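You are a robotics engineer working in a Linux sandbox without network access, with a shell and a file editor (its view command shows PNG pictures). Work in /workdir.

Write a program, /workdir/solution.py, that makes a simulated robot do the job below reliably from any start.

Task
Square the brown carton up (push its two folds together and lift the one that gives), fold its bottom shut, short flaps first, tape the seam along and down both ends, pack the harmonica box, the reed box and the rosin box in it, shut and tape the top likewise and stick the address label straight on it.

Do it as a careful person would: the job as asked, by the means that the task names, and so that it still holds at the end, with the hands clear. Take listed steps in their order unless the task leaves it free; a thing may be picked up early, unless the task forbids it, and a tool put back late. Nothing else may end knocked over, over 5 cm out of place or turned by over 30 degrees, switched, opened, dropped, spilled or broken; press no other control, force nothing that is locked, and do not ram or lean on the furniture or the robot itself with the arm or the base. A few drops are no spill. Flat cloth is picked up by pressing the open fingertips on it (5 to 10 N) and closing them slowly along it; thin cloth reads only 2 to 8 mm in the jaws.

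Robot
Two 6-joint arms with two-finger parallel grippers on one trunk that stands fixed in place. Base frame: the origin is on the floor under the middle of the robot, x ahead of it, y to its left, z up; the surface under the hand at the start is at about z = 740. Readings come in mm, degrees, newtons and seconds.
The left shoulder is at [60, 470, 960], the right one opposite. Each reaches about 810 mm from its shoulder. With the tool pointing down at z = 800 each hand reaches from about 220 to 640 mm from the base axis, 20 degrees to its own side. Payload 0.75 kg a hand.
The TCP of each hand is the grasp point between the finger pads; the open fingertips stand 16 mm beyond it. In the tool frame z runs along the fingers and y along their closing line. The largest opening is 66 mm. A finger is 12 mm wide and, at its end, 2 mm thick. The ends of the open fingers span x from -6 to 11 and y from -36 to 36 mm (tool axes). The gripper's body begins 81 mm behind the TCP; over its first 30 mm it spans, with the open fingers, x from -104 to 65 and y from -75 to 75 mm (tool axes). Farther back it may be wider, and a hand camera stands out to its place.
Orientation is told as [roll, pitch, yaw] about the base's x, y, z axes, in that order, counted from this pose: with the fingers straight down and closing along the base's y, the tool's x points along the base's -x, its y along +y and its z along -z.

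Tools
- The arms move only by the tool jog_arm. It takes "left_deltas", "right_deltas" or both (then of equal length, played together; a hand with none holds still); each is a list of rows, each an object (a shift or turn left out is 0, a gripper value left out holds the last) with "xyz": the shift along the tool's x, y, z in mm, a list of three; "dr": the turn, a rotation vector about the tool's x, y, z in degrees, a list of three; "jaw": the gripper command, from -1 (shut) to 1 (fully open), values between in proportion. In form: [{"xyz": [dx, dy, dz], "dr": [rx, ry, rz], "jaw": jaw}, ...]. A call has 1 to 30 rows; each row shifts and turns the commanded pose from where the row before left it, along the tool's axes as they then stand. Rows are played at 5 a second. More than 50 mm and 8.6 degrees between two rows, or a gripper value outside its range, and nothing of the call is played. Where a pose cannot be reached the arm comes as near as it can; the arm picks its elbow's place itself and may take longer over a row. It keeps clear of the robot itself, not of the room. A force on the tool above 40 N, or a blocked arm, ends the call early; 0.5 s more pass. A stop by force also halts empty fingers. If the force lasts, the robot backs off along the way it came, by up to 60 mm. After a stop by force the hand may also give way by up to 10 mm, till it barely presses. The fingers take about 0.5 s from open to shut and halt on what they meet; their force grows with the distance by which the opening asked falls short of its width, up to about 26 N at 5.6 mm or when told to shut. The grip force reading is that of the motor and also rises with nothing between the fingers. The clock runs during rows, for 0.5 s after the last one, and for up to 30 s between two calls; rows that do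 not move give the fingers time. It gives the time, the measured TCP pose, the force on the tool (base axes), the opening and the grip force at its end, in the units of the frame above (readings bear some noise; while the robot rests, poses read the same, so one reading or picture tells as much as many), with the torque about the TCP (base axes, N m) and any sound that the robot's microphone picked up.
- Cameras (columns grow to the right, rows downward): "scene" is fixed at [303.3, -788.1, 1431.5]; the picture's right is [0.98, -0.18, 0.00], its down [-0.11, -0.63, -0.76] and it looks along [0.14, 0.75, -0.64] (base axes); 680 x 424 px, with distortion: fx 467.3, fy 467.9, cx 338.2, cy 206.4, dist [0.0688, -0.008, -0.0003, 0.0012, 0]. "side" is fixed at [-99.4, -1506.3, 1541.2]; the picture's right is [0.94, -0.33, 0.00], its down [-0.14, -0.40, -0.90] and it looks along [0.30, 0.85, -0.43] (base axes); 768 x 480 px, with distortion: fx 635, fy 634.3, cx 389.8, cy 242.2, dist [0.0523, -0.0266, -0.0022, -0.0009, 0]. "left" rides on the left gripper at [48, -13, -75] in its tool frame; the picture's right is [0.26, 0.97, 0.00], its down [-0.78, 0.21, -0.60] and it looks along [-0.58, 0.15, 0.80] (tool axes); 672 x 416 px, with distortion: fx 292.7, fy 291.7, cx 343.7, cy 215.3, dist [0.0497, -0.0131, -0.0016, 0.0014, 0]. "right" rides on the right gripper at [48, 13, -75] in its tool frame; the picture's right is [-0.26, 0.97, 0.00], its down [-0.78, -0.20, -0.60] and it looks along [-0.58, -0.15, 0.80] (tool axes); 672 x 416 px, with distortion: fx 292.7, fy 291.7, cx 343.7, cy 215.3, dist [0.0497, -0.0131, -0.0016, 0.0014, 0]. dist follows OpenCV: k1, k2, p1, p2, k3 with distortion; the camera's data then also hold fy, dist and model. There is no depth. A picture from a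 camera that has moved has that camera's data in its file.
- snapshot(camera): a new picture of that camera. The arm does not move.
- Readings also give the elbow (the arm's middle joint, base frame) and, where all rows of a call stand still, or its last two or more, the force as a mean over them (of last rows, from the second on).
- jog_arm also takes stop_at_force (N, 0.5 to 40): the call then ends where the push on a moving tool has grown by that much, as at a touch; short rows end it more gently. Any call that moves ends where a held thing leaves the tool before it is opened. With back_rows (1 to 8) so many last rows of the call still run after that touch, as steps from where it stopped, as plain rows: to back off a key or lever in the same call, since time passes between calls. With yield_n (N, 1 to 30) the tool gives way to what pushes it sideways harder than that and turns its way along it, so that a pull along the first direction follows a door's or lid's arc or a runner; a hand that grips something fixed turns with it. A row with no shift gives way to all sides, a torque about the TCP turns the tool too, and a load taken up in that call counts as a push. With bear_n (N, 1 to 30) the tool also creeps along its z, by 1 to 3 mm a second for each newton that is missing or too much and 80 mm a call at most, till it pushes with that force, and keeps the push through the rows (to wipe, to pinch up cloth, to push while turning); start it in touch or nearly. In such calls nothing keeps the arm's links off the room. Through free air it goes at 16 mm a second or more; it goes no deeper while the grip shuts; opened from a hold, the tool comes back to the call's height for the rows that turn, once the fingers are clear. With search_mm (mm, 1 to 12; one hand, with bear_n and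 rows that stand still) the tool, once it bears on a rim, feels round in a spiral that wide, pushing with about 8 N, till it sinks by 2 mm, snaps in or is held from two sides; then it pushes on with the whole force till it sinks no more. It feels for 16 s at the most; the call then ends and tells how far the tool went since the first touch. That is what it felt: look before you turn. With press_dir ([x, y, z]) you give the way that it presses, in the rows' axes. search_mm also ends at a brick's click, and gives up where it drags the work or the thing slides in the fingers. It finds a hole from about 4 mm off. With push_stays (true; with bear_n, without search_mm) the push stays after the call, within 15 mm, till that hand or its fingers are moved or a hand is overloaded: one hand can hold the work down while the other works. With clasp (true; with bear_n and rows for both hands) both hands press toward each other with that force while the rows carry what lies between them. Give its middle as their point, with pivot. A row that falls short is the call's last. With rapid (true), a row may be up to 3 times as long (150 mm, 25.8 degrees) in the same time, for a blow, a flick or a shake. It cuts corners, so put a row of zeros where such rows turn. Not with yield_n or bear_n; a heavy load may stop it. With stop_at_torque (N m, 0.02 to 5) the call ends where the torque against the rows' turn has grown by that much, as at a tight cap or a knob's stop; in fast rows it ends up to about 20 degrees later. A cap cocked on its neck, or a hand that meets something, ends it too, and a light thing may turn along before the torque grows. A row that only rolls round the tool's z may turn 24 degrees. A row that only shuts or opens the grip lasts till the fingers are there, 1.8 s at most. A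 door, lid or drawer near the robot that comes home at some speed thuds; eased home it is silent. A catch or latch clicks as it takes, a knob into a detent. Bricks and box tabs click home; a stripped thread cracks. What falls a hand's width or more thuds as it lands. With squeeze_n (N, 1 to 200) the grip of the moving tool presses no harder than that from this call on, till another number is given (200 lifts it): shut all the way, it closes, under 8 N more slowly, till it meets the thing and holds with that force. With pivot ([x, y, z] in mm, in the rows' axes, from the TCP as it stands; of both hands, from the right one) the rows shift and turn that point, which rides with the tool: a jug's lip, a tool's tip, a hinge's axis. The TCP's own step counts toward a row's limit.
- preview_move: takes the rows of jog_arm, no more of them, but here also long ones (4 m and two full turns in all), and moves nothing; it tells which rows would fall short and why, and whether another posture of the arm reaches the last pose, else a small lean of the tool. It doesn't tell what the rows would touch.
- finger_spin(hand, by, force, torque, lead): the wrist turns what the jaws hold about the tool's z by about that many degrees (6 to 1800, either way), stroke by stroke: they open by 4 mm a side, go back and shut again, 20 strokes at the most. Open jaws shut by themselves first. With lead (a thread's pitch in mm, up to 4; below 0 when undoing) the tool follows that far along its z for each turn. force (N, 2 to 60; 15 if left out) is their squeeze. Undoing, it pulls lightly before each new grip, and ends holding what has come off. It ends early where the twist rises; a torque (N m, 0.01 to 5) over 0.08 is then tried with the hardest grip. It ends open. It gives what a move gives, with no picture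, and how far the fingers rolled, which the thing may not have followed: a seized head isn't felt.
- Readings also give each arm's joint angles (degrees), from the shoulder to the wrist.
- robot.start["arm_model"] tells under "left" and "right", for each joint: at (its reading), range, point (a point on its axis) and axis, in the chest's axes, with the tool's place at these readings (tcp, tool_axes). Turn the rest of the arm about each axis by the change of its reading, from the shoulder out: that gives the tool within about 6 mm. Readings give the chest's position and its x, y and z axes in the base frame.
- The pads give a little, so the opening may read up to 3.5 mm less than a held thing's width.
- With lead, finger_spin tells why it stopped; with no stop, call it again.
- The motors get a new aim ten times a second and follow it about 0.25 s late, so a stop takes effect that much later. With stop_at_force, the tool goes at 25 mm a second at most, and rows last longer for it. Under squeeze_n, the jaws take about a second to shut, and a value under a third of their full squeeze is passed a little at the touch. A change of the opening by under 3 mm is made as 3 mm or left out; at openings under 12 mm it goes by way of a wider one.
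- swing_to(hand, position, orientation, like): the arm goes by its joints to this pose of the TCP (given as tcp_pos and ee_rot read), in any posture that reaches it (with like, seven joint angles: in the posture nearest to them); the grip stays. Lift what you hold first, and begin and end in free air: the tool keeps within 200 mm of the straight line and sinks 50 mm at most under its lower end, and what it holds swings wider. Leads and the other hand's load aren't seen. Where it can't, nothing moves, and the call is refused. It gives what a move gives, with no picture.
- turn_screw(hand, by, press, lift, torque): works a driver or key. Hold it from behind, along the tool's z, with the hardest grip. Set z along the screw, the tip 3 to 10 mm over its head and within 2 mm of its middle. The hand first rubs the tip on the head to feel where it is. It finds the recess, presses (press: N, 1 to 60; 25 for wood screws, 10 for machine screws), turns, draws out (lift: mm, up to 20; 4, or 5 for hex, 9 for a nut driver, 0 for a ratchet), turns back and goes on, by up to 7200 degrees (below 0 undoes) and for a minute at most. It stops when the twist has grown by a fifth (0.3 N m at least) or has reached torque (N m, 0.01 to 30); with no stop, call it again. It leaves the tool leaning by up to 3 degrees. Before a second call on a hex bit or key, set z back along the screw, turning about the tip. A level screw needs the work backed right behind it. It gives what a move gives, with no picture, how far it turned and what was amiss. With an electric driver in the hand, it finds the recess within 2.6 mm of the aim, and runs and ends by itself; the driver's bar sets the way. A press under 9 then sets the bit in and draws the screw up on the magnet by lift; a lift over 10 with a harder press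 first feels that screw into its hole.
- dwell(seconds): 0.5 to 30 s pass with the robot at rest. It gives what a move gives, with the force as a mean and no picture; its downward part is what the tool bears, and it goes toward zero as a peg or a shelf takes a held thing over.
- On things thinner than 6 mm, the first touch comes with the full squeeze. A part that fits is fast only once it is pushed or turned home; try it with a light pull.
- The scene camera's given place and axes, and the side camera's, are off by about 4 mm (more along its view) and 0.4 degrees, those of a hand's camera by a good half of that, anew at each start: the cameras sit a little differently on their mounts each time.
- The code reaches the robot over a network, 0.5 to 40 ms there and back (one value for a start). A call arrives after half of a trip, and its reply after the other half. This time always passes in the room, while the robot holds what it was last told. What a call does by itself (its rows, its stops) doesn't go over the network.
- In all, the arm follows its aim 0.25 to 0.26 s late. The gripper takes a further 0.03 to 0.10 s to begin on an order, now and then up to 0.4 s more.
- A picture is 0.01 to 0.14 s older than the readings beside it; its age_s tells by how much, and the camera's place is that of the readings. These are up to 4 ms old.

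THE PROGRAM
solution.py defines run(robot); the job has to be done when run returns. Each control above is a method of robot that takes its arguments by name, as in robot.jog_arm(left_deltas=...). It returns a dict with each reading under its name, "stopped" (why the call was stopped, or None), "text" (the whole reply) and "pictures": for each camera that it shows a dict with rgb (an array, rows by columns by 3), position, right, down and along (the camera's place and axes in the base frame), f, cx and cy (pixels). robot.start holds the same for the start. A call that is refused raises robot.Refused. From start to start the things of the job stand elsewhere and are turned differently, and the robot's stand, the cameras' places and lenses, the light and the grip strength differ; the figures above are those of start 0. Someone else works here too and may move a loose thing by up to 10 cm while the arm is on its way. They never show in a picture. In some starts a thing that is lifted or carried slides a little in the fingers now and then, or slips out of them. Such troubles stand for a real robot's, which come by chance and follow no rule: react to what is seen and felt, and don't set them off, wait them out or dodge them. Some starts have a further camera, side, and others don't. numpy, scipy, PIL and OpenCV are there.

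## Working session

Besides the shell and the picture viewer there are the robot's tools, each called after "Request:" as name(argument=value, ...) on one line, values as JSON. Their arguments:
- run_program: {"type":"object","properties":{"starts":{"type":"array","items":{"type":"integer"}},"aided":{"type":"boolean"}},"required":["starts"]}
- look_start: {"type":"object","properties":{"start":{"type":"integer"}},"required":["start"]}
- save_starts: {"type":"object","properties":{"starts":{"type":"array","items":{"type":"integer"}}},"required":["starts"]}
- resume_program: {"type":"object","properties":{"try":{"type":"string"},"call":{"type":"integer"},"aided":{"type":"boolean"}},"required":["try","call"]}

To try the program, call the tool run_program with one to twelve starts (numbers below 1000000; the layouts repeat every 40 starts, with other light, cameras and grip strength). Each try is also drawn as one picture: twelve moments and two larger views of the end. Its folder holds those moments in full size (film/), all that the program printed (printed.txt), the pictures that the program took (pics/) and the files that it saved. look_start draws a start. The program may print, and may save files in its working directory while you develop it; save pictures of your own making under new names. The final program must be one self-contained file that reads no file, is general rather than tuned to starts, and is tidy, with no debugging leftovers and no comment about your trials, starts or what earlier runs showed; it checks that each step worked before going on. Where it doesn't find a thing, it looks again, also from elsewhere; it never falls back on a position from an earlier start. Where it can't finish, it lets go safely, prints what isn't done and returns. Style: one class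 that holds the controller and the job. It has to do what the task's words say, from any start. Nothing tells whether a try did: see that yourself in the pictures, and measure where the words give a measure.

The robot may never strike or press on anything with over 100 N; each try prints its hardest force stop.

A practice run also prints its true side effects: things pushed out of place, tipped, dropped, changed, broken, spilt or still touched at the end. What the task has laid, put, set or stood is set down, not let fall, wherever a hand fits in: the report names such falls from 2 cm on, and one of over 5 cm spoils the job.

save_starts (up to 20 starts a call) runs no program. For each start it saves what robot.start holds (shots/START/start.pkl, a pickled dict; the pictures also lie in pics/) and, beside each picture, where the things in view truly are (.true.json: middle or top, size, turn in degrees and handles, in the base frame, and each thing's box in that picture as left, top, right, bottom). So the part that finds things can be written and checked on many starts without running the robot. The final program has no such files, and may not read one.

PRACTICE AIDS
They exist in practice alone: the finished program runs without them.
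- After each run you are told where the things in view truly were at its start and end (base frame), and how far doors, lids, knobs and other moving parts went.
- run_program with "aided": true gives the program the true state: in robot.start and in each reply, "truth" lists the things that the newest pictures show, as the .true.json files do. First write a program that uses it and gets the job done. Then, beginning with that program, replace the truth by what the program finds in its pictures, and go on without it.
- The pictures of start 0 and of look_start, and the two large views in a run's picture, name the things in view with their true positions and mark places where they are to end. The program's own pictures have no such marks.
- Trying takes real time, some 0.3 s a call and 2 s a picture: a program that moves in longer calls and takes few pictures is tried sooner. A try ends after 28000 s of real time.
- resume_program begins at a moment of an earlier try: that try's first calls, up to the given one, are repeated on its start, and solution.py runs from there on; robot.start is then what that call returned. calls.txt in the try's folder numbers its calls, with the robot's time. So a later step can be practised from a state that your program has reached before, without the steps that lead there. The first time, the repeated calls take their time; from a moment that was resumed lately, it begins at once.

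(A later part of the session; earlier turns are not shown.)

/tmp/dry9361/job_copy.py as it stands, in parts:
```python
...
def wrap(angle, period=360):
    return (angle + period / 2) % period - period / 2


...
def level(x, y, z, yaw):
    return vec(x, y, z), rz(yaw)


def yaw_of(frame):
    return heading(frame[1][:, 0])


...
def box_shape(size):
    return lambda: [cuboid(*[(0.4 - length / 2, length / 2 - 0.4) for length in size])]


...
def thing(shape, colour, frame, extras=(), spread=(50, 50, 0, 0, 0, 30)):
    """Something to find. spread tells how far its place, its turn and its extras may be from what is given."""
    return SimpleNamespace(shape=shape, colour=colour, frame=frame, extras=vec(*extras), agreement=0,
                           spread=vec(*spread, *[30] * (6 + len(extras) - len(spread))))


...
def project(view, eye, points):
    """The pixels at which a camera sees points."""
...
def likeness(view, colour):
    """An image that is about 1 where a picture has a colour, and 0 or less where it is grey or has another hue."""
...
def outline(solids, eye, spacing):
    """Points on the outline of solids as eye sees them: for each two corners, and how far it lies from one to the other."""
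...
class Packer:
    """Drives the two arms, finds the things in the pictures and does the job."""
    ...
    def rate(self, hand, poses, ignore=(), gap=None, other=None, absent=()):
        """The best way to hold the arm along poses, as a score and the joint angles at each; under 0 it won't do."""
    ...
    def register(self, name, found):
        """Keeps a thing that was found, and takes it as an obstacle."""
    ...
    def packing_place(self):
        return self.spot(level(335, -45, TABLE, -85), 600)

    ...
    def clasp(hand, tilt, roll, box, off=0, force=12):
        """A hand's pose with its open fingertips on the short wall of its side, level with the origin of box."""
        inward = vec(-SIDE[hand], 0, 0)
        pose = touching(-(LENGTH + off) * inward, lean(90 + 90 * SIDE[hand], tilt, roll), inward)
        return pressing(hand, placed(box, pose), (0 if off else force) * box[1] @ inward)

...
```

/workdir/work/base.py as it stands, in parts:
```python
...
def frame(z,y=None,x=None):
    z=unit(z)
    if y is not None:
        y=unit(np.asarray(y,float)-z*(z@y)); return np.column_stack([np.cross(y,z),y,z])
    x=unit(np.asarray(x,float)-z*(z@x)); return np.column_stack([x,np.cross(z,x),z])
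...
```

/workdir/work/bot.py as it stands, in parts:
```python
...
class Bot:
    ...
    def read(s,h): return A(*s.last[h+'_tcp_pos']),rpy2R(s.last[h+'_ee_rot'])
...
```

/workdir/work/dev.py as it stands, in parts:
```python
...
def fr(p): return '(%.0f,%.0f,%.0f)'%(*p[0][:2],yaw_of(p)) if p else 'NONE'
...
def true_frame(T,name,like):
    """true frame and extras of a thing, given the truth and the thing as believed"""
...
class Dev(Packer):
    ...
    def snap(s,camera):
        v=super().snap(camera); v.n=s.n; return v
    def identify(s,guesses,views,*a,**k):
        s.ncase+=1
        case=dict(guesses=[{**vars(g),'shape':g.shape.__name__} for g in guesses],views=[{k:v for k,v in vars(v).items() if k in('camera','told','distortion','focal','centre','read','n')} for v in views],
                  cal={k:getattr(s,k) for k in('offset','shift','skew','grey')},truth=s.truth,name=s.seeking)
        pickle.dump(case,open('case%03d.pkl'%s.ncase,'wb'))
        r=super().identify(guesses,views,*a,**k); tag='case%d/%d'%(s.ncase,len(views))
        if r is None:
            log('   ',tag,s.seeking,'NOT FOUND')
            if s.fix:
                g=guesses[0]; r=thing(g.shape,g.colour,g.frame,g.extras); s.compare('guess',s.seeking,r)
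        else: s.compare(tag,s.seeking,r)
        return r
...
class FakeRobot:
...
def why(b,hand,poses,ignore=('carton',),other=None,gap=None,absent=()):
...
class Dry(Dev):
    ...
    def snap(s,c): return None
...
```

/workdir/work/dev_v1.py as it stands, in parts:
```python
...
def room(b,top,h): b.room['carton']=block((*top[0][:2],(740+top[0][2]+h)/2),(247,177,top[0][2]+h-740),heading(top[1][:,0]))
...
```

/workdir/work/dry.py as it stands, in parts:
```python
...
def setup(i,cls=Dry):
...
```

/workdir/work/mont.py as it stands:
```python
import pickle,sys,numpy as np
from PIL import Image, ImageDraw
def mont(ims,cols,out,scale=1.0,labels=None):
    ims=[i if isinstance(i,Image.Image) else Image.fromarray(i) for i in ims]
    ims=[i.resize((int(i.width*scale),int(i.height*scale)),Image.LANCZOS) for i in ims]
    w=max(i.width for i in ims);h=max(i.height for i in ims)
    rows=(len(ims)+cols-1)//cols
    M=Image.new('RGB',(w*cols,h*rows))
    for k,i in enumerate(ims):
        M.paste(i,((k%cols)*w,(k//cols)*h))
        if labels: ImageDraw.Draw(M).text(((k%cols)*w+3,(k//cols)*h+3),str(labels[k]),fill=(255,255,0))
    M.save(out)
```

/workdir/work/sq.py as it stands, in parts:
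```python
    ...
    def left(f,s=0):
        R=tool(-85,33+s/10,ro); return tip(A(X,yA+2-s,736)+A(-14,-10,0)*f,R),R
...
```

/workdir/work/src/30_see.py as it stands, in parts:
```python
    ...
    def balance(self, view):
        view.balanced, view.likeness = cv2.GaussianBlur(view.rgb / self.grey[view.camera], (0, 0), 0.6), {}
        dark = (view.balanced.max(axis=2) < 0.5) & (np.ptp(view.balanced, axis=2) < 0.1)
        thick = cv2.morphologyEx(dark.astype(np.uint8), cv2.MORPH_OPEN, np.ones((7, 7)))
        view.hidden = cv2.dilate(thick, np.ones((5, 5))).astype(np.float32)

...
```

View /workdir/runs/056_start1/film.png

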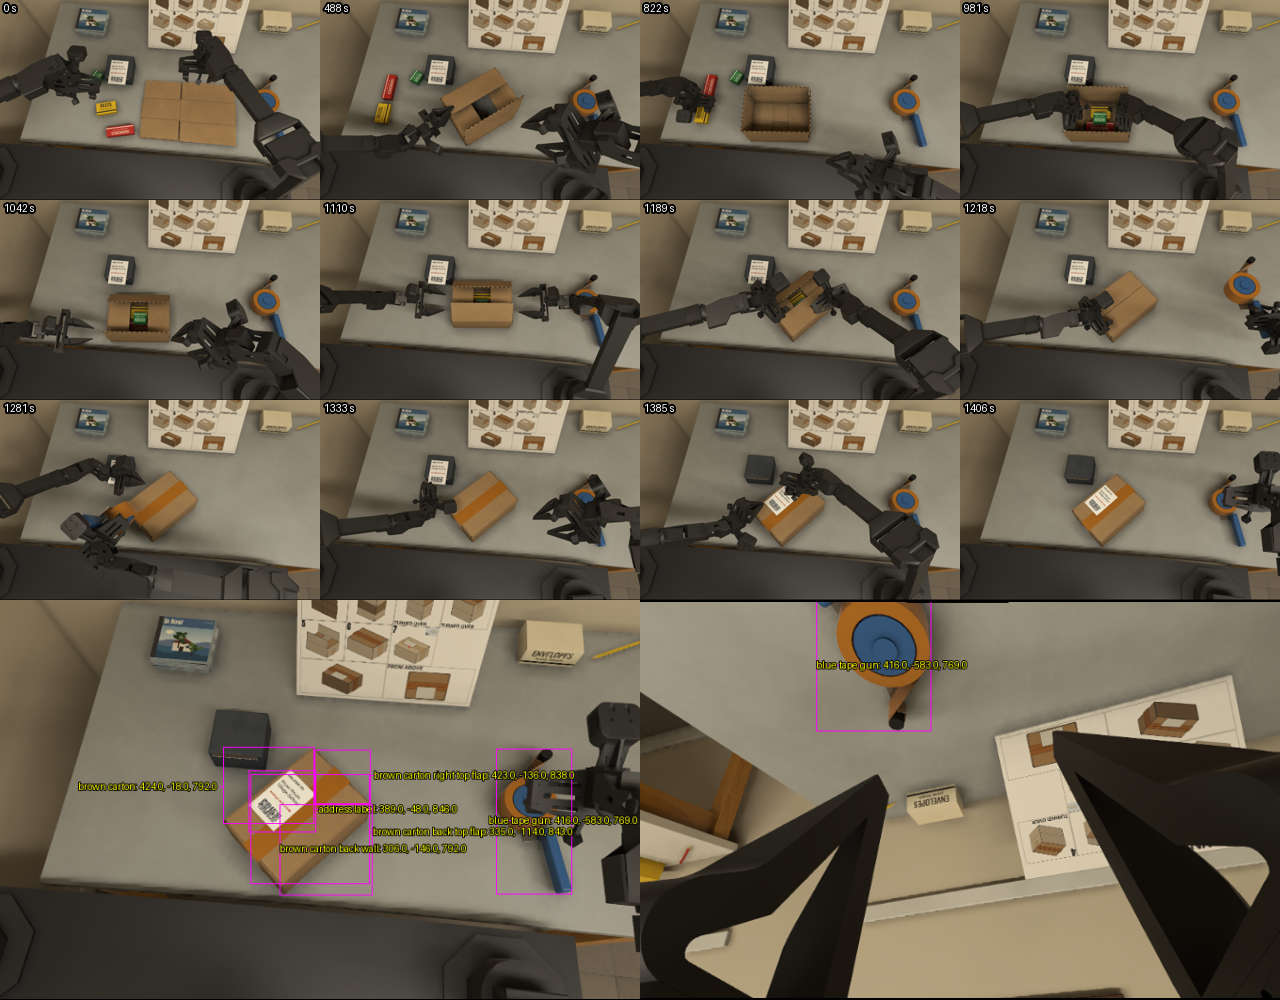

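```bash
cd /workdir; grep -H "BAD\|NOT FOUND" runs/056_*/log.txt | sed 's/runs.056_start//; s/.log.txt//' | cut -c1-170; sed -n '90,98p' runs/056_start1/calls.txt | cut -c1-200
```

```text
0:    case10/4 carton NOT FOUND
0:    guess carton flat_s (402,-239,-6)  err [-26.5 -11.1 -92. ]  a0.00 tilt 0 BAD
0:    case14/4 carton flat_s (411,-264,4)  err [  -1.4    1.8 -178.1]  a0.53 tilt 0 BAD
1:    case15/2 carton upturn (361,-128,-53) [ 0.1 89.3 39.4 86.7] err [ 1.9  1.4 -0. ] [  1.  -1.  -0. -10.] a0.95 tilt 90 BAD
1:    case16/4 carton upturn (360,-128,-53) [40.  89.2 39.3 87.5] err [ 2.9 -0.3 -0.4] [ -1. -13.   0.   3.] a0.88 tilt 90 BAD
1:    case17/2 carton upturn (360,-128,-53) [40.  89.2 39.3 87.5] err [ 2.9 -0.4 -0.3] [ -1. -12.  -0.   0.] a0.80 tilt 90 BAD
1:    case19/2 carton upturn (367,-123,-52) [90.3 90.  90.3 90. ] err [1.8 2.5 0.1] [-10. -15.  -0.   0.] a0.80 tilt 90 BAD
1:    case21/4 carton upturn (368,-122,-52) [90.2 90.1 90.3 90. ] err [2.  1.6 0.1] [ -1. -16.  -2.  -6.] a0.78 tilt 90 BAD
1:    case22/2 carton upturn (368,-122,-52) [90.2 90.1 90.3 90. ] err [1.4 1.9 0.1] [-16. -13. -15.   0.] a0.73 tilt 90 BAD
1:    case23/4 carton upturn (411,-118,-85) [90.2 90.  90.3 90. ] err [1.8 2.  0.1] [-2. 48. -2. -6.] a0.80 tilt 90 BAD
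1:    case24/2 carton upturn (411,-118,-85) [90.2 90.  90.3 90. ] err [3.5 2.2 0.4] [ -3. -18.  27.  -8.] a0.82 tilt 90 BAD
1:    case28/3 rosin box NOT FOUND
1:    case30/4 carton uprigh (325,-45,-86) [ 0.3 92.   0.6 88.1] err [ 2.6  0.7 -0.2] [-1. 35.  1.  1.] a0.90 tilt 90 BAD
1:    case31/2 carton uprigh (325,-45,-86) [ 0.3 92.   0.6 88.1] err [ 2.4  0.6 -0. ] [ -1. -29.   0.  -8.] a0.81 tilt 90 BAD
1:    case32/4 carton uprigh (325,-46,-86) [ 0.3 91.9 39.5 88. ] err [1.6 1.  0. ] [-0. 42. -0.  3.] a0.92 tilt 90 BAD
1:    case33/2 carton uprigh (325,-46,-86) [ 0.3 91.9 39.5 88. ] err [1.7 0.5 0.3] [ -0. -17.  -0. -13.] a0.89 tilt 90 BAD
1:    case34/4 carton uprigh (324,-46,-86) [39.5 91.9 39.5 88. ] err [ 1.9  0.8 -0. ] [  0. -12.  -0.   1.] a0.90 tilt 90 BAD
1:    case35/2 carton uprigh (324,-46,-86) [39.5 91.9 39.5 88. ] err [2.3 0.8 0.1] [  0. -18.  -0. -13.] a0.94 tilt 90 BAD
1:    case36/4 carton uprigh (394,-132,-86) [39.4 91.9 39.5 88. ] err [1.5 0.6 0.4] [ 0. 33.  0. -5.] a0.91 tilt 90 BAD
1:    case37/2 carton uprigh (394,-132,-86) [39.4 91.9 39.5 88. ] err [1.9 0.8 0.5] [  0. -15.  -0. -12.] a0.90 tilt 90 BAD
1:    case38/4 carton uprigh (381,-139,-50) [39.3 91.7 39.4 87.8] err [2.4 0.4 0.3] [ -1. -31.  -1. -13.] a0.85 tilt 90 BAD
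1:    case39/2 carton uprigh (381,-139,-50) [39.3 91.7 39.4 87.8] err [2.1 1.1 0.3] [ -1. -17.  -0.   0.] a0.87 tilt 90 BAD
1:    case41/2 carton uprigh (387,-131,-45) [90.3 91.6 90.3 90.9] err [ 1.1  2.1 -0.3] [-12. -24. -55.  -1.] a0.77 tilt 90 BAD
1:    case43/4 carton uprigh (387,-131,-45) [90.3 91.7 90.4 91.6] err [ 1.4  2.2 -0.4] [-16. -69. -14.  16.] a0.79 tilt 90 BAD
1:    case46/2 carton uprigh (387,-131,-45) [90.3 91.7 90.4 91.6] err [ 1.3  2.2 -0.5] [-17. -60. -16.   0.] a0.75 tilt 90 BAD
1:    case47/4 carton uprigh (365,-81,-43) [90.3 91.6 90.4 91. ] err [2.  0.2 0.3] [  1. -36.   1.  13.] a0.87 tilt 90 BAD
13:    case14/4 carton upturn (369,-119,-53) [ 0.1 90.  -1.4 88.8] err [ 1.8 -1.2 -0.4] [ -0.   3.   1. -13.] a0.79 tilt 90 BAD
13:    case16/4 carton upturn (366,-118,-53) [ 0.1 90.  39.4 88.8] err [ 2.5 -2.7  1. ] [  2.  -9.   3. -10.] a0.61 tilt 90 BAD
13:    case18/4 carton upturn (367,-119,-53) [40.  90.  39.4 88.8] err [ 2.3 -0.4 -0.1] [ -1. -53.   2. -13.] a0.61 tilt 90 BAD
13:    case21/2 carton upturn (374,-111,-51) [90.3 90.  90.3 90. ] err [ 2.2 -0.6 -0.9] [ 2. -5. 19.  6.] a0.74 tilt 90 BAD
13:    case26/2 carton upturn (408,-105,-83) [90.2 90.  90.3 90. ] err [ 1.7 -2.2  0.1] [ -4.  -7.   1. -10.] a0.83 tilt 90 BAD
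13:    case32/4 carton uprigh (344,-43,-86) [ 0.4 89.7  0.9 92.2] err [ 0.9 -2.5  0.4] [-1.  3.  0. 21.] a0.80 tilt 90 BAD
13:    case34/4 carton uprigh (345,-43,-86) [ 0.4 89.6 40.2 92.1] err [ 1.8 -4.6 -0. ] [ 0. 39.  0. 17.] a0.82 tilt 90 BAD
13:    case35/2 carton uprigh (345,-43,-86) [ 0.4 89.6 40.2 92.1] err [ 1.4 -3.   0.3] [ 0.  0. -0. 10.] a0.87 tilt 90 BAD
13:    case36/4 carton uprigh (346,-44,-86) [40.3 89.6 40.2 92.1] err [ 0.9 -4.   0.6] [ -0.  17.  -0. -15.] a0.81 tilt 90 BAD
13:    case38/4 carton uprigh (404,-121,-87) [40.2 89.6 40.1 92.1] err [ 0.6 -2.1  0.1] [ 1. 17.  3.  5.] a0.75 tilt 90 BAD
13:    case40/4 carton uprigh (442,-85,-55) [40.1 89.5 40.  91.8] err [ 1.7 -2.4  0.4] [  1. -80.  37. -23.] a0.71 tilt 90 BAD
13:    case41/4 carton uprigh (442,-85,-55) [40.1 89.5 40.  91.8] err [ 2.8 -1.8  0.2] [ -0.  12.   0. -22.] a0.83 tilt 90 BAD
13:    case42/4 carton uprigh (442,-85,-55) [40.1 89.5 40.  91.8] err [ 2.2 -2.2  0.2] [ -1.  14.  -0. -22.] a0.85 tilt 90 BAD
13:    case43/4 carton uprigh (442,-85,-55) [40.1 89.5 40.  91.8] err [ 2.6 -2.1  0.2] [ -1.  10.   0. -22.] a0.85 tilt 90 BAD
17:    case14/4 carton upturn (378,-123,-51) [ 0.3 90.2 -1.3 87.1] err [-1.8 -0.6 -0.1] [ 0. 16.  2. -1.] a0.83 tilt 90 BAD
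17:    case15/2 carton upturn (378,-123,-51) [ 0.3 90.2 -1.3 87.1] err [-1.9  0.4 -0.1] [-0. 36.  1. 12.] a0.80 tilt 90 BAD
17:    case16/4 carton upturn (381,-119,-51) [ 0.3 90.1 39.  87.1] err [-1.6 -0.2  0.2] [-0. 11.  1. 15.] a0.79 tilt 90 BAD
17:    case17/2 carton upturn (381,-119,-51) [ 0.3 90.1 39.  87.1] err [-1.9 -0.7  0. ] [-0.  0.  0. 10.] a0.73 tilt 90 BAD
17:    case18/4 carton upturn (386,-116,-51) [39.9 90.1 38.9 87.4] err [-1.7 -0.2  0.4] [ 0. -7.  1. 20.] a0.80 tilt 90 BAD
17:    case21/2 carton upturn (394,-108,-49) [90.3 90.  90.3 90. ] err [-2.3 -0.7 -0. ] [-0.  0. -1. 18.] a0.78 tilt 90 BAD
17:    case32/4 carton uprigh (345,-42,-85) [ 0.3 88.2  0.8 88.6] err [-2.3 -2.   0.3] [ 0. 10. -0. 27.] a0.90 tilt 90 BAD
17:    case33/2 carton uprigh (345,-42,-85) [ 0.3 88.2  0.8 88.6] err [-2.3 -1.4  0. ] [-0. 11.  0. 27.] a0.87 tilt 90 BAD
17:    case34/4 carton uprigh (346,-43,-85) [ 0.3 88.2 40.1 88.5] err [-2.4 -1.7  0.4] [ 0. -8. -0. 23.] a0.93 tilt 90 BAD
17:    case35/2 carton uprigh (346,-43,-85) [ 0.3 88.2 40.1 88.5] err [-2.3 -1.1  0.2] [-0. 15. -0. 22.] a0.95 tilt 90 BAD
17:    case36/4 carton uprigh (349,-42,-85) [39.9 88.2 40.  88.5] err [-2.6 -1.5  0.5] [-0. 14. -0. 18.] a0.93 tilt 90 BAD
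17:    case38/4 carton uprigh (404,-122,-85) [39.9 88.1 40.  88.5] err [-2.3 -2.3  0.5] [ 0. 20. -0.  8.] a0.90 tilt 90 BAD
17:    case40/4 carton uprigh (442,-87,-50) [39.8 88.  39.9 88.3] err [-2.3 -0.9  0.1] [-0. 27.  0. -2.] a0.92 tilt 90 BAD
17:    case41/4 carton uprigh (442,-87,-50) [39.8 88.  39.9 88.3] err [-2.5 -1.  -0. ] [ -0. -12.   0. -12.] a0.89 tilt 90 BAD
17:    case42/4 carton uprigh (442,-87,-50) [39.8 88.  39.9 88.3] err [-2.5 -1.   0. ] [ -0. -22.   0. -13.] a0.88 tilt 90 BAD
17:    case43/4 carton uprigh (442,-87,-50) [39.8 88.  39.9 88.3] err [-2.5 -1.1 -0. ] [ -0. -22.  -0. -13.] a0.88 tilt 90 BAD
2:    case3/3 reed box  (379,159,-169)  err [10.9  2.7 -0.1]  a0.59 tilt 0 BAD
7:    case16/4 carton upturn (380,-118,-49) [ 0.2 89.  39.7 88.8] err [ 3.2 -0.9 -0.3] [  0. -20.   0. -16.] a0.69 tilt 90 BAD
7:    case17/2 carton upturn (380,-118,-49) [ 0.2 89.  39.7 88.8] err [ 4.  -2.7  0.1] [  0.   5.  -0. -10.] a0.78 tilt 90 BAD
7:    case18/4 carton upturn (378,-119,-49) [40.  89.  39.6 88.8] err [ 3.5 -1.2 -0.5] [  0. -10.   1. -13.] a0.76 tilt 90 BAD
7:    case21/2 carton upturn (387,-112,-48) [90.3 90.  90.3 90. ] err [ 3.2 -2.1  0.3] [ -6.  -7. -14.  -8.] a0.77 tilt 90 BAD
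7:    case23/4 carton upturn (387,-112,-48) [90.2 90.  90.3 90. ] err [ 2.5 -0.9  0.1] [ -1. -15.  -4.   6.] a0.70 tilt 90 BAD
7:    case25/4 carton upturn (438,-101,-80) [90.2 90.  90.3 90. ] err [ 3.  -3.1 -0.9] [ -5. -76.   2.  15.] a0.72 tilt 90 BAD
7:    case26/2 carton upturn (438,-101,-80) [90.2 90.  90.3 90. ] err [ 3.9 -3.8 -1. ] [ -1. -17.   1.   5.] a0.69 tilt 90 BAD
7:    case32/4 carton uprigh (338,-42,-81) [ 0.5 88.6  0.8 90.1] err [ 3.  -1.5 -0.2] [ -0. -19.  -0.  15.] a0.77 tilt 90 BAD
7:    case34/4 carton uprigh (338,-44,-80) [ 0.5 88.5 40.1 90.1] err [ 3.4 -2.6 -0.6] [ -0. -11.  -0. -13.] a0.80 tilt 90 BAD
7:    case35/2 carton uprigh (338,-44,-80) [ 0.5 88.5 40.1 90.1] err [ 2.6 -2.4 -0.8] [ -0. -14.  -1.   1.] a0.80 tilt 90 BAD
7:    case36/4 carton uprigh (338,-43,-80) [39.8 88.5 40.1 90. ] err [ 2.8 -2.8 -0.2] [-1. 16. -1. -4.] a0.83 tilt 90 BAD
7:    case37/2 carton uprigh (338,-43,-80) [39.8 88.5 40.1 90. ] err [ 2.7 -3.8 -0.4] [ -2.   0.  -1. -14.] a0.84 tilt 90 BAD
7:    case38/4 carton uprigh (412,-116,-81) [39.8 88.5 40.  90. ] err [ 3.  -5.4  0.3] [ -0. -10.   1.   1.] a0.69 tilt 90 BAD
7:    case40/4 carton uprigh (439,-86,-51) [39.7 88.4 39.9 89.8] err [ 5.1 -3.  -0.2] [ -1. -18.  34. -22.] a0.66 tilt 90 BAD
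7:    case41/4 carton uprigh (439,-86,-51) [39.7 88.4 39.9 89.8] err [ 4.9 -2.4 -0.2] [ -1.  20.  -0. -41.] a0.79 tilt 90 BAD
7:    case42/4 carton uprigh (439,-86,-51) [39.7 88.4 39.9 89.8] err [ 4.8 -2.1 -0.2] [ -1.  17.  -0. -41.] a0.78 tilt 90 BAD
7:    case43/4 carton uprigh (439,-86,-51) [39.7 88.4 39.9 89.8] err [ 4.6 -2.1 -0.3] [ -1.   9.  -0. -41.] a0.78 tilt 90 BAD
90 185.8 s jog_arm
91 185.9 s snapshot
92 185.9 s snapshot
93 186.0 s snapshot
94 190.3 s jog_arm
95 191.5 s jog_arm
96 192.6 s jog_arm
97 195.0 s jog_arm
98 197.3 s jog_arm
```

```bash
cd /workdir && cat > work/sec <<'EOF'
#!/bin/bash
# sec run start pattern : the log sections whose header matches
awk -v p="$3" '/^== /{on=($0~p)} on' /workdir/runs/$1_start$2/log.txt | grep -v "chooses\|both choose" | sed 's/brown carton //g' | awk '/^     carton/{sub(/^ +carton/," |"); printf "%s",$0; next}{printf "\n%s",$0}' | sed 's/\.0\([],) ]\)/\1/g; s/  */ /g' | cut -c1-${4:-220}
EOF
chmod +x work/sec; work/sec 056 7 "place the" | head -24; work/sec 056 1 "place the"
```

```text
== s15 #529 t=1064 03:14 place the carton to tape its top
 case37/2 carton uprigh (338,-43,-80) [39.8 88.5 40.1 90. ] err [ 2.7 -3.8 -0.4] [ -2. 0. -1. -14.] a0.84 tilt 90 BAD
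clasp #541 L p[314 94 812] e[ 7 11 -6] F[-6 17 -2] g66 R p[ 359 -180 810] e[ 13 -17 -1] F[ -4 -16 5] g65.7 | [424, -26, 792] -81 90 btf=39 fbf=90 ftf=40 lbf=89 ltf=90 lw=88 rbf=89 rtf=88 rw=88
carried #543 L p[330 8 812] e[12 14 -9] F[-6 20 4] g66 R p[ 375 -266 810] e[ 11 -16 0] F[ -3 -11 3] g65.7 | [440, -113, 792] -81 90 btf=39 fbf=90 ftf=40 lbf=89 ltf=90 lw=88 rbf=89 rtf=88 rw=88
free #545 L p[384 42 824] e[-2 -1 -4] F[ 4 -5 -6] g66 R p[ 442 -282 826] e[-1 0 -2] F[ 2 1 -5] g65.7 | [498, -102, 792] -81 90 btf=39 fbf=90 ftf=40 lbf=89 ltf=90 lw=88 rbf=89 rtf=88 rw=88
 case38/4 carton uprigh (412,-116,-81) [39.8 88.5 40. 90. ] err [ 3. -5.4 0.3] [ -0. -10. 1. 1.] a0.69 tilt 90 BAD
 case39/2 carton uprigh (412,-116,-81) [39.8 88.5 40. 90. ] err [ 3.2 -4.3 -0.1] [-1. 0. -0. 0.] a0.81 tilt 90 
clasp #565 L p[390 21 805] e[10 14 -7] F[-7 16 3] g66 R p[ 435 -252 805] e[ 11 -20 -4] F[ -5 -13 2] g65.7 | [497, -101, 792] -83 90 bbf=90 btf=39 fbf=90 ftf=40 ltf=89 lw=88 rbf=89 rtf=88 rw=88
carried #567 L p[355 11 800] e[ 0 10 -14] F[ 2 2 -6] g66 R p[ 468 -241 805] e[ 14 -24 -2] F[-4 -9 2] g65.7 | [504, -71, 792] -67 90 bbf=90 btf=39 fbf=90 ftf=40 ltf=89 lw=88 rbf=89 rtf=88 rw=88
free #569 L p[306 13 814] e[ 0 2 -4] F[ 3 -6 -5] g66 R p[ 519 -242 822] e[1 0 0] F[-10 -2 2] g65.7 | [506, -31, 792] -51 90 bbf=90 btf=39 fbf=90 ftf=39 ltf=89 lw=88 rbf=89 rtf=88 rw=88
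 case40/4 carton uprigh (439,-86,-51) [39.7 88.4 39.9 89.8] err [ 5.1 -3. -0.2] [ -1. -18. 34. -22.] a0.66 tilt 90 BAD
== s16 #577 t=1167 03:16 place the carton to tape its top
 WHY left () ['q4 10..19 q5 -62..-58 q6 -6..-3 q3>114 q2<43 shelf -19 first 1']
 WHY right () unreach [(0, 621), (1, 614), (2, 612), (3, 617), (4, 582), (5, 585), (6, 592)]
 TROUBLE the two hands have no room or reach for the next move
 case41/4 carton uprigh (439,-86,-51) [39.7 88.4 39.9 89.8] err [ 4.9 -2.4 -0.2] [ -1. 20. -0. -41.] a0.79 tilt 90 BAD
== s17 #586 t=1177 03:16 place the carton to tape its top
 WHY left () ['q4 10..19 q5 -62..-58 q6 -6..-3 q3>114 q2<43 shelf -19 first 1']
 WHY right () unreach [(0, 621), (1, 614), (2, 612), (3, 617), (4, 582), (5, 585), (6, 592)]
 TROUBLE the two hands have no room or reach for the next move
 case42/4 carton uprigh (439,-86,-51) [39.7 88.4 39.9 89.8] err [ 4.8 -2.1 -0.2] [ -1. 17. -0. -41.] a0.78 tilt 90 BAD
== s18 #595 t=1186 03:16 place the carton to tape its top
 WHY left () ['q4 10..19 q5 -62..-58 q6 -6..-3 q3>114 q2<43 shelf -19 first 1']

== s15 #515 t=1071 03:14 place the carton to tape its top
 case35/2 carton uprigh (324,-46,-86) [39.5 91.9 39.5 88. ] err [2.3 0.8 0.1] [ 0. -18. -0. -13.] a0.94 tilt 90 BAD
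clasp #527 L p[313 93 812] e[ 9 12 -5] F[-6 16 2] g65.9 R p[ 333 -185 810] e[ 12 -13 -2] F[ -3 -15 2] g65.5 | [412, -40, 792] -86 90 btf=39 fbf=90 ftf=39 lbf=89 ltf=88 lw=89 rbf=89 rtf=91 rw=89
carried #529 L p[320 4 812] e[14 15 -8] F[-6 18 5] g65.9 R p[ 339 -274 811] e[ 10 -11 0] F[ 2 -11 1] g65.5 | [419, -130, 792] -86 90 btf=39 fbf=90 ftf=39 lbf=89 ltf=88 lw=89 rbf=89 rtf=91 rw=89
free #531 L p[382 35 825] e[-1 2 -3] F[ 4 -3 -6] g65.9 R p[ 404 -296 825] e[-2 1 -2] F[ 4 0 -6] g65.7 | [480, -126, 792] -86 90 btf=39 fbf=90 ftf=39 lbf=89 ltf=88 lw=89 rbf=89 rtf=91 rw=89
 case36/4 carton uprigh (394,-132,-86) [39.4 91.9 39.5 88. ] err [1.5 0.6 0.4] [ 0. 33. 0. -5.] a0.91 tilt 90 BAD
 case37/2 carton uprigh (394,-132,-86) [39.4 91.9 39.5 88. ] err [1.9 0.8 0.5] [ 0. -15. -0. -12.] a0.90 tilt 90 BAD
clasp #550 L p[382 0 811] e[11 14 -7] F[-7 17 2] g65.9 R p[ 404 -265 809] e[ 9 -15 -3] F[ -5 -12 1] g65.7 | [480, -127, 792] -86 90 bbf=90 btf=39 fbf=90 ftf=39 ltf=87 lw=89 rbf=89 rtf=91 rw=89
carried #552 L p[342 -7 807] e[ -1 10 -14] F[ 3 0 -4] g65.9 R p[ 443 -254 808] e[ 13 -19 -1] F[-3 -9 1] g65.7 | [489, -92, 792] -68 90 bbf=90 btf=39 fbf=90 ftf=39 ltf=87 lw=89 rbf=89 rtf=91 rw=89
free #554 L p[290 -6 819] e[ 0 3 -4] F[ 3 -7 -3] g65.9 R p[ 498 -255 825] e[1 0 1] F[-3 0 0] g65.7 | [447, -83, 792] -50 90 bbf=90 btf=39 fbf=90 ftf=39 ltf=87 lw=89 rbf=89 rtf=91 rw=89
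 case38/4 carton uprigh (381,-139,-50) [39.3 91.7 39.4 87.8] err [2.4 0.4 0.3] [ -1. -31. -1. -13.] a0.85 tilt 90 BAD
```

```bash
cd /workdir && cat > work/t1.py <<'EOF'
from dry import *
b=setup(1)
for n in ITEMS: del b.room[n]
for P in (level(378,-135,927.5,-50),level(368,-122,927.5,-52),level(394,-108,927.5,-49),level(420,-110,927.5,-50)):
  b.register('carton',thing(upturned_shape,'brown',P,(90,)*4)); top=P; place=b.packing_place()
  print(fr(P))
  for depth,tilt in ((72,78),(50,78),(40,76)):
    first,last=top[0]-depth*UP,place[0]+depth*UP
    aloft=vec(*(first+last)[:2]/2,TABLE+240); sw=wrap(yaw_of(place)-yaw_of(top))
    steps=[(first,0,0),(first+60*UP,0,0),(first+90*UP,0,1),*[(aloft,o,1) for o in np.linspace(0,180,9)],*[(last+up*UP,180,1) for up in (100,15,-2)]]
    def way(hand,sense,skew,roll):
        st=[((steps[0][0]+15*UP,0,0),25),(steps[0],4),*[(s,0) for s in steps],(steps[-1],6),((steps[-1][0]+15*UP,180,1),25)]
        return [b.clasp(hand,90-(90-tilt)*cos(o),roll,(m,top[1]@rz(sw*t)@rx(sense*o+skew)),off) for (m,o,t),off in st]
    for hand in HANDS:
        R=sorted([(b.rate(hand,way(hand,*o),('carton',),66)[0],o) for o in itertools.product((1,-1),(0,18,-18),(0,180))],reverse=True)
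        print('  ',depth,hand,[(round(r),o) for r,o in R[:3]],why(b,hand,way(hand,*R[0][1]),gap=66) if R[0][0]<5 else '')
EOF
cd work && python3 t1.py 2>&1 | cut -c1-250; cd ..; work/sec 056 1 "turn the" | grep -v case
```

```text
(378,-135,-50)
   72 left [(-1, (1, 0, 0)), (-34, (1, -18, 0)), (-1000, (1, 18, 180))] ['jump', 'q4 -66..32 q5 -71..-42 q6 -171..40 q3>108 q2<42 table -29 first 0']
   72 right [(-18, (1, 0, 180)), (-27, (1, -18, 180)), (-33, (-1, 0, 0))] ['q4 61..98 q5 74..112 q6 -166..53 q3>58 q2<61 clutter -13 first -13']
   50 left [(-3, (1, 0, 0)), (-56, (1, -18, 0)), (-1000, (1, 18, 180))] ['jump', 'q4 -66..34 q5 -73..-38 q6 -173..41 q3>108 q2<46 table -51 first 11']
   50 right [(-18, (1, 0, 180)), (-27, (1, -18, 180)), (-55, (-1, 0, 0))] ['q4 61..99 q5 74..112 q6 -168..55 q3>58 q2<58 clutter -13 first -13']
   40 left [(-3, (1, 0, 0)), (-62, (1, -18, 0)), (-1000, (1, 18, 180))] ['jump', 'q4 -69..37 q5 -71..-33 q6 -173..46 q3>107 q2<47 table -57 first 23']
   40 right [(-17, (1, 0, 180)), (-28, (1, -18, 180)), (-60, (-1, 0, 0))] ['q4 60..99 q5 72..112 q6 -169..56 q3>59 q2<56 clutter -12 first -12']
(368,-122,-52)
   72 left [(-1, (1, 0, 0)), (-1, (-1, -18, 180)), (-34, (1, -18, 0))] ['jump', 'q4 -66..27 q5 -71..-44 q6 -171..39 q3>112 q2<42 table -29 first -4']
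   72 right [(7, (1, 0, 180)), (-7, (1, -18, 180)), (-33, (-1, 0, 0))] 
   50 left [(-3, (1, 0, 0)), (-3, (-1, -18, 180)), (-56, (1, -18, 0))] ['jump', 'q4 -66..29 q5 -73..-40 q6 -173..39 q3>112 q2<46 table -51 first 10']
   50 right [(-6, (1, 0, 180)), (-12, (1, -18, 180)), (-55, (-1, 0, 0))] ['q4 62..99 q5 74..108 q6 -168..53 q3>67 q2<54 table -2 first 6']
   40 left [(-3, (1, 0, 0)), (-62, (1, -18, 0)), (-1000, (1, 18, 180))] ['jump', 'q4 -69..32 q5 -71..-35 q6 -173..44 q3>111 q2<47 table -57 first 22']
   40 right [(-4, (-1, 18, 180)), (-12, (1, 0, 180)), (-19, (1, -18, 180))] ['jump', 'q4 -116..-75 q5 -104..-71 q6 -155..25 q3>72 q2<50 table -15 first 17']
(394,-108,-49)
   72 left [(-1, (1, 0, 0)), (-2, (-1, -18, 180)), (-34, (1, -18, 0))] ['jump', 'q4 -68..29 q5 -71..-44 q6 -171..40 q3>110 q2<42 table -29 first 11']
   72 right [(-1, (-1, 0, 0)), (-1, (1, 0, 180)), (-34, (-1, 18, 0))] ['q4 64..98 q5 74..113 q6 -139..44 q3>45 q2<66 clutter -33 first -33']
   50 left [(-3, (1, 0, 0)), (-4, (-1, -18, 180)), (-56, (1, -18, 0))] ['jump', 'q4 -68..30 q5 -73..-40 q6 -173..42 q3>109 q2<46 table -51 first 17']
   50 right [(-2, (-1, -18, 0)), (-2, (1, -18, 180)), (-39, (1, 0, 180))] ['q4 64..94 q5 76..118 q6 -116..62 q3>38 q2<68 table -53 first -42']
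   40 left [(-3, (1, 0, 0)), (-62, (1, -18, 0)), (-1000, (1, 18, 180))] ['jump', 'q4 -71..33 q5 -71..-35 q6 -173..47 q3>108 q2<47 table -57 first 26']
   40 right [(-1, (-1, -18, 0)), (-1, (1, -18, 180)), (-38, (1, 0, 180))] ['q4 63..94 q5 75..119 q6 -114..64 q3>38 q2<66 table -58 first -43']
(420,-110,-50)
   72 left [(-1, (1, 0, 0)), (-14, (-1, -18, 180)), (-34, (1, -18, 0))] ['jump', 'q4 -70..22 q5 -71..-42 q6 -171..42 q3>104 q2<42 table -29 first 26']
   72 right [(-1000, (1, 18, 180)), (-1000, (1, 18, 0)), (-1000, (1, 0, 180))] unreach [(0, 591)]
   50 left [(-3, (1, 0, 0)), (-14, (-1, -18, 180)), (-56, (1, -18, 0))] ['jump', 'q4 -70..23 q5 -73..-38 q6 -173..46 q3>104 q2<46 table -51 first 26']
   50 right [(-2, (-1, 18, 0)), (-1000, (1, 18, 180)), (-1000, (1, 18, 0))] ['q4 68..103 q5 73..113 q6 -153..25 q3>39 q2<67 table -53 first -45']
   40 left [(0, (-1, -18, 180)), (-3, (1, 0, 0)), (-62, (1, -18, 0))] ['jump', 'q4 -77..14 q5 -71..-36 q6 -171..65 q3>101 q2<47 table -15 first -7']
   40 right [(-4, (-1, 0, 0)), (-62, (-1, 18, 0)), (-1000, (1, 18, 180))] ['q4 65..99 q5 72..117 q6 -132..46 q3>30 q2<69 table -57 first -53']

== s8 #323 t=690 03:07 turn the carton over
clasp #330 L p[285 -13 895] e[-10 4 -8] F[-11 16 0] g65.9 R p[ 450 -232 887] e[ 14 -25 -5] F[11 -7 -2] g65.7 | [299, -172, 876] -52 90 bbf=90 btf=0 fbf=90 ftf=1 lbf=90 lw=90 rbf=90 rw=90
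carried #332 L p[319 6 892] e[ 1 10 -11] F[-2 6 -2] g65.9 R p[ 414 -251 889] e[ 8 -20 -4] F[10 -6 -2] g65.7 | [303, -145, 876] -68 90 bbf=90 btf=0 fbf=90 ftf=1 lbf=90 lw=90 rbf=90 rw=90
free #334 L p[355 39 905] e[ 1 1 -3] F[ 5 -7 -2] g65.9 R p[ 378 -287 906] e[-5 -1 -1] F[ 0 1 -4] g65.7 | [325, -126, 876] -85 90 bbf=90 fbf=90 ftf=1 lbf=90 lw=90 rbf=90 rw=90
clasp #353 L p[401 24 851] e[21 21 -6] F[-6 22 3] g65.9 R p[ 418 -257 850] e[ 9 -21 -1] F[ 0 -17 4] g65.7 | [327, -125, 876] -85 90 bbf=90 fbf=90 ftf=0 lbf=90 lw=90 rbf=90 rw=90
carried #357 L p[317 93 826] e[ 5 12 -6] F[-6 14 5] g65.9 R p[ 349 -184 827] e[ 15 -15 0] F[ 0 -12 2] g65.9 | [412, -40, 797] -86 90 bbf=90 fbf=90 ftf=0 lbf=89 lw=89 rbf=89 rw=89
free #359 L p[319 122 822] e[-1 3 -1] F[ 2 -2 -7] g65.9 R p[ 344 -208 823] e[-5 2 0] F[ 3 1 -5] g65.7 | [411, -40, 792] -86 90 bbf=90 fbf=90 ftf=0 lbf=89 lw=89 rbf=89 rw=89
```

```bash
cd /workdir
cat > work/t1.py <<'EOF'
from dry import *
for i in range(40):
    b=setup(i); T=b.things
    d=lambda p:'%s%d'%(fr(p),np.linalg.norm((p[0]-SHOULDER[LEFT])[:2]))
    if i in (4,15,39,21,23,25,26,20,19,29,11,22): print(i,'e%d'%b.edge,'C',fr(T['carton'].frame),'L',d(T['label'].frame),*[n[:3]+d(T[n].frame) for n in ITEMS],'G',fr(T['gun'].frame))
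S=[setup(i).things for i in range(40)]
print(sorted(round(np.linalg.norm((T[n].frame[0]-SHOULDER[LEFT])[:2])) for T in S for n in ITEMS)[-25:])
print(sorted(round(np.linalg.norm((T['label'].frame[0]-SHOULDER[LEFT])[:2])) for T in S))
print(sorted(round(yaw_of(T['carton'].frame)) for T in S))
print(sorted(round(setup(i).edge) for i in range(40)))
EOF
cd work && python3 t1.py 2>&1 | cut -c1-250
```

```text
4 e232 C (477,-301,-82) L (559,66,3)642 ree(459,28,49)595 har(288,-7,-101)528 ros(348,186,13)404 G (445,-635,30)
11 e220 C (384,-283,-68) L (594,-19,-1)724 ree(352,98,-104)472 har(310,237,143)341 ros(500,210,110)511 G (543,-597,11)
15 e244 C (440,-300,-90) L (570,20,0)680 ree(442,-11,35)614 har(330,67,-67)485 ros(411,188,-53)450 G (459,-638,11)
19 e253 C (431,-234,-60) L (565,143,7)602 ree(391,232,77)407 har(520,319,-6)483 ros(449,53,-171)570 G (447,-538,8)
20 e217 C (422,-231,-72) L (459,72,14)563 ree(609,-92,114)785 har(300,81,174)457 ros(459,267,-12)447 G (499,-550,30)
21 e211 C (349,-296,-77) L (534,-40,3)696 ree(301,23,-102)508 har(213,57,88)440 ros(277,199,143)347 G (414,-592,8)
22 e220 C (420,-226,-85) L (466,77,1)565 ree(358,50,-15)514 har(267,99,84)424 ros(324,234,97)354 G (331,-608,31)
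23 e214 C (395,-244,-97) L (531,84,3)608 ree(357,57,-93)508 har(375,202,177)413 ros(447,56,113)566 G (520,-557,-11)
25 e223 C (376,-267,-93) L (460,71,-8)565 ree(395,271,85)389 har(304,125,42)422 ros(307,14,105)518 G (414,-616,10)
26 e244 C (404,-292,-94) L (477,113,-8)548 ree(372,31,-87)538 har(298,41,-80)490 ros(323,176,-80)394 G (531,-574,-7)
29 e220 C (338,-266,-85) L (577,33,22)676 ree(343,44,155)511 har(288,169,128)377 ros(386,225,83)407 G (478,-586,35)
39 e223 C (372,-226,-172) L (471,21,-0)608 ree(233,5,-86)496 har(336,188,72)394 ros(426,150,-77)486 G (363,-632,10)
[544, 547, 549, 552, 554, 555, 557, 561, 561, 567, 570, 571, 578, 589, 593, 595, 598, 599, 600, 602, 604, 614, 666, 678, 786]
[520, 536, 549, 550, 563, 565, 565, 573, 591, 592, 602, 608, 609, 610, 610, 612, 619, 626, 629, 634, 639, 642, 644, 644, 648, 651, 654, 655, 658, 660, 677, 680, 680, 684, 688, 690, 695, 697, 724, 762]
[-172, -108, -108, -107, -104, -97, -96, -95, -94, -94, -93, -92, -92, -92, -91, -90, -90, -90, -90, -90, -90, -90, -90, -90, -89, -89, -86, -85, -85, -84, -82, -77, -77, -75, -72, -68, -63, -63, -60, -3]
[202, 202, 205, 208, 211, 211, 211, 211, 211, 214, 214, 214, 214, 214, 214, 217, 217, 220, 220, 220, 220, 223, 223, 226, 232, 238, 238, 244, 244, 244, 244, 244, 244, 244, 244, 253, 256, 280, 286, 295]
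```

```bash
cd /workdir && cat > work/case.py <<'EOF'
from dry import *
from mont import mont
from PIL import Image
def load(run,start,k):
    d=f'/workdir/runs/{run}_start{start}'; c=pickle.load(open(d+'/case%03d.pkl'%k,'rb')); b=Packer(FakeRobot(start%40)); b.__dict__.update(c['cal']); V=[]
    for v in c['views']:
        v=SimpleNamespace(**v); f=glob.glob(d+'/pics/%03d_%s.*g'%(v.n,v.camera)) or glob.glob(d+'/pics/%03d_%s.*g'%(v.n+1,v.camera)); v.rgb=np.array(Image.open(f[0]).convert('RGB')); b.balance(v); V.append(v)
    G=[]
    for g in c['guesses']:
        sh=box_shape(ITEMS[c['name']]) if c['name'] in ITEMS else globals()[g['shape']]; G.append(thing(sh,g['colour'],g['frame'],g['extras']))
    return b,V,G,c
def draw(b,V,scale=1,cols=2,out='/workdir/work/c1.png',crop=0,like=None):
    matches,_,(solids,eyes)=b.debug; ims=[]
    for k in range(len(V)):
        im=V[k].balanced*150 if not like else np.dstack([likeness(V[k],like)*200]*3)
        im=cv2.resize(np.clip(im,0,255).astype(np.uint8),None,fx=2,fy=2); 
        im[cv2.resize(V[k].hidden,None,fx=2,fy=2)>0,2]+=40
        for s in solids:
            i,j,sh=outline(s,eyes[k],4/V[k].focal[0]); C=np.vstack(s)
            if len(i):
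                for u in project(V[k],eyes[k],C[i]+sh*(C[j]-C[i])): cv2.circle(im,tuple(np.clip(2*u+.5,-99,9999).round().astype(int).tolist()),0,(0,255,0),-1)
        for t,v,i,j,sh,px,o in matches:
            if v==k:
                for u in px: cv2.circle(im,tuple((2*u+.5).round().astype(int).tolist()),1,(255,0,255),-1)
        if crop:
            u=np.clip(2*project(V[k],eyes[k],np.vstack(solids[0]).mean(0)[None])[0],crop,np.array(im.shape[1::-1])-crop).astype(int); im=im[u[1]-crop:u[1]+crop,u[0]-crop:u[0]+crop]
        ims.append(im)
    mont(ims,cols,out,scale/2)
if __name__=='__main__':
    b,V,G,c=load(sys.argv[1],int(sys.argv[2]),int(sys.argv[3])); g=G[0]; tf=true_frame(c['truth'],c['name'],g); print(fr(g.frame),g.extras,tf and (fr(tf[0]),tf[1]))
    b.fit([g],V); print(fr(g.frame),g.extras,g.agreement); draw(b,V,float(sys.argv[4]),len(V) if len(V)<4 else 2,crop=int(sys.argv[5]))
EOF
cd work && ls ../runs/056_start1/pics | sed -n '100,104p'; python3 case.py 056 1 28 2 200; du -sh ../runs/056_start1
```

```text
159_scene.png
163_scene.json
163_scene.png
168_scene.json
168_scene.png
106M	../runs/056_start1Traceback (most recent call last):
  File "/workdir/work/case.py", line 30, in <module>
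    b,V,G,c=load(sys.argv[1],int(sys.argv[2]),int(sys.argv[3])); g=G[0]; tf=true_frame(c['truth'],c['name'],g); print(fr(g.frame),g.extras,tf and (fr(tf[0]),tf[1]))
            ~~~~^^^^^^^^^^^^^^^^^^^^^^^^^^^^^^^^^^^^^^^^^^^^^^^
  File "/workdir/work/case.py", line 7, in load
    v=SimpleNamespace(**v); f=glob.glob(d+'/pics/%03d_%s.*g'%(v.n,v.camera)) or glob.glob(d+'/pics/%03d_%s.*g'%(v.n+1,v.camera)); v.rgb=np.array(Image.open(f[0]).convert('RGB')); b.balance(v); V.append(v)
                                                                                                                                                            ~^^^
IndexError: list index out of range
```

View /workdir/work/c1.png

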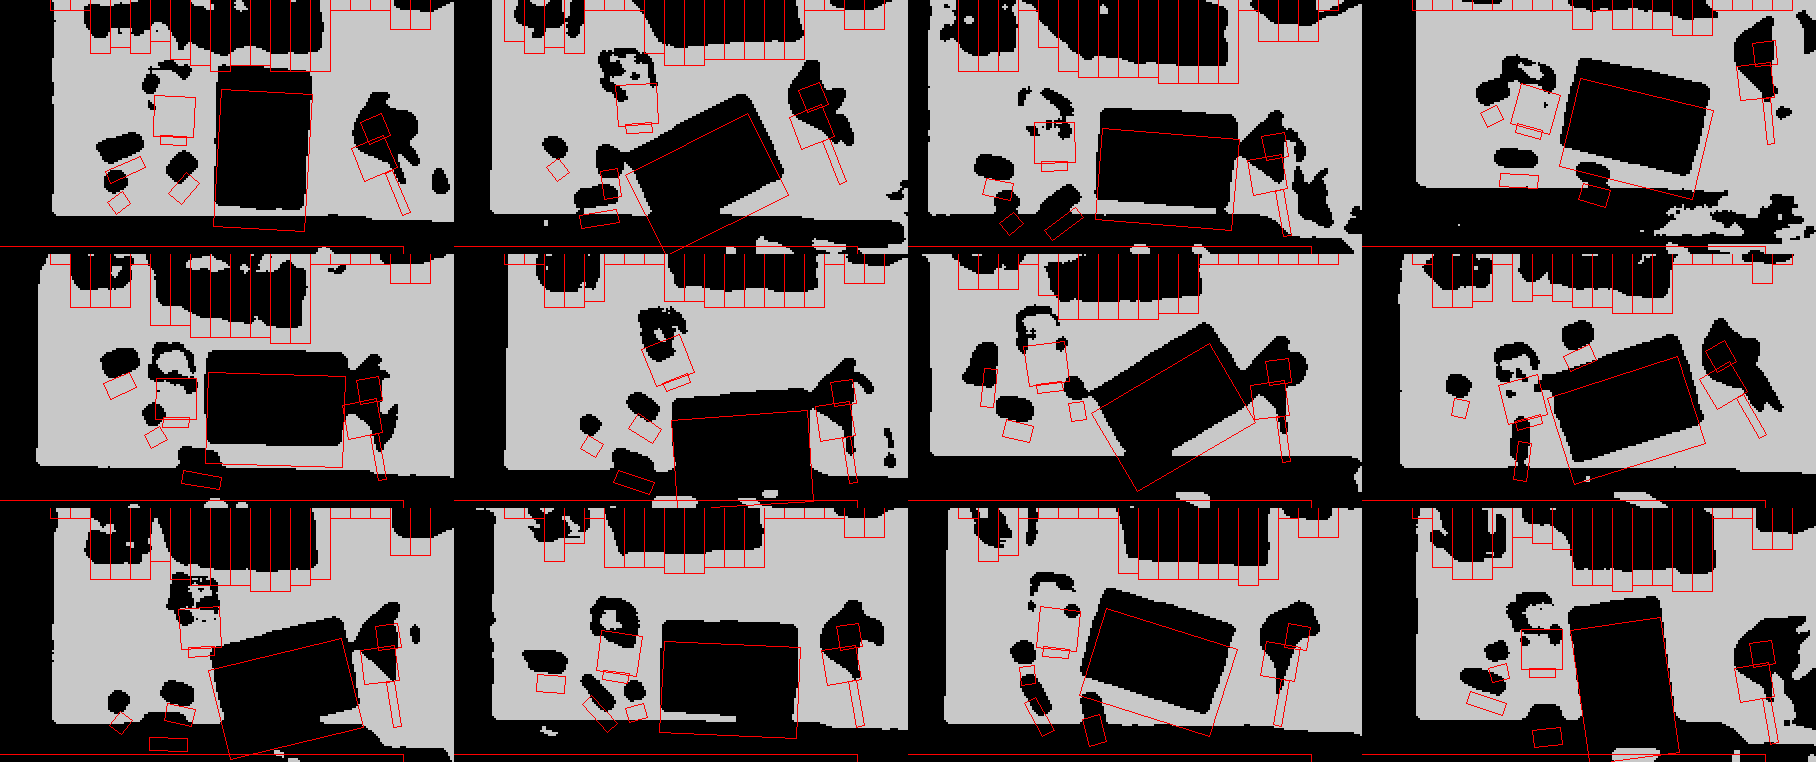

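```bash
cd /workdir && ls runs/056_start1/pics/*.png | wc -l; ls runs/056_start1/pics | grep png | awk 'NR%14==0' | tr '\n' ' '; grep -c snapshot runs/056_start1/calls.txt; grep -n "case28" runs/056_start1/log.txt; sed -n '420,428p' runs/056_start1/calls.txt; ls runs/056_start1/pics | grep "^42"; head -c 600 runs/056_start1/pics/163_scene.json
```

```text
246
037_right.png 081_side.png 122_scene.png 178_scene.png 219_scene.png 255_scene.png 292_right.png 343_left.png 376_side.png 421_left.png 468_left.png 512_left.png 550_side.png 583_right.png 616_side.png 667_side.png 698_scene.png 242
180:    case28/3 rosin box NOT FOUND
420 887.9 s jog_arm
421 892.9 s jog_arm
422 892.9 s snapshot
423 893.0 s snapshot
424 893.1 s snapshot
425 896.1 s jog_arm
426 897.0 s jog_arm
427 898.0 s jog_arm
428 899.0 s jog_arm
420_scene.json
420_scene.png
421_left.json
421_left.png
424_left.json
424_left.png
425_scene.json
425_scene.png
426_side.json
426_side.png
{"position": [68.5, -151.3, 1732.6], "right": [0.0903, -0.9959, 0.0], "down": [-0.931, -0.0844, -0.3551], "along": [0.3537, 0.0321, -0.9348], "f": 493.0, "cx": 338.2, "cy": 206.4, "fy": 493.6, "dist": [0.0688, -0.008, -0.0003, 0.0012, 0], "model": "radial", "age_s": 0.11}
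```

```bash
cd /workdir/work && python3 - <<'EOF'
s=open('dev.py').read()
s=s.replace("v=super().snap(camera); v.n=s.n; return v","v=super().snap(camera); v.n=s.n; v.sum=int(v.rgb.sum()); return v").replace("'centre','read','n')","'centre','read','n','sum')")
open('dev.py','w').write(s)
s=open('case.py').read()
a=s.index("        v=SimpleNamespace"); e=s.index("b.balance(v)")
s=s[:a]+'''        v=SimpleNamespace(**v)
        for f in [f for k in (1,2,0,3,4,5,6,7,8,9,10,11,12) for f in glob.glob(d+'/pics/%03d_%s.png'%(v.n+k,v.camera))]:
            v.rgb=np.array(Image.open(f).convert('RGB'))
            if not hasattr(v,'sum') or v.sum==int(v.rgb.sum()): break
        '''+s[e:]
open('case.py','w').write(s)
EOF
python3 case.py 056 1 28 2 200
```

```text
(515,179,-24) [] ('(513,178,-24)', ())
(517,179,-24) [] 0.30985915492957744
```

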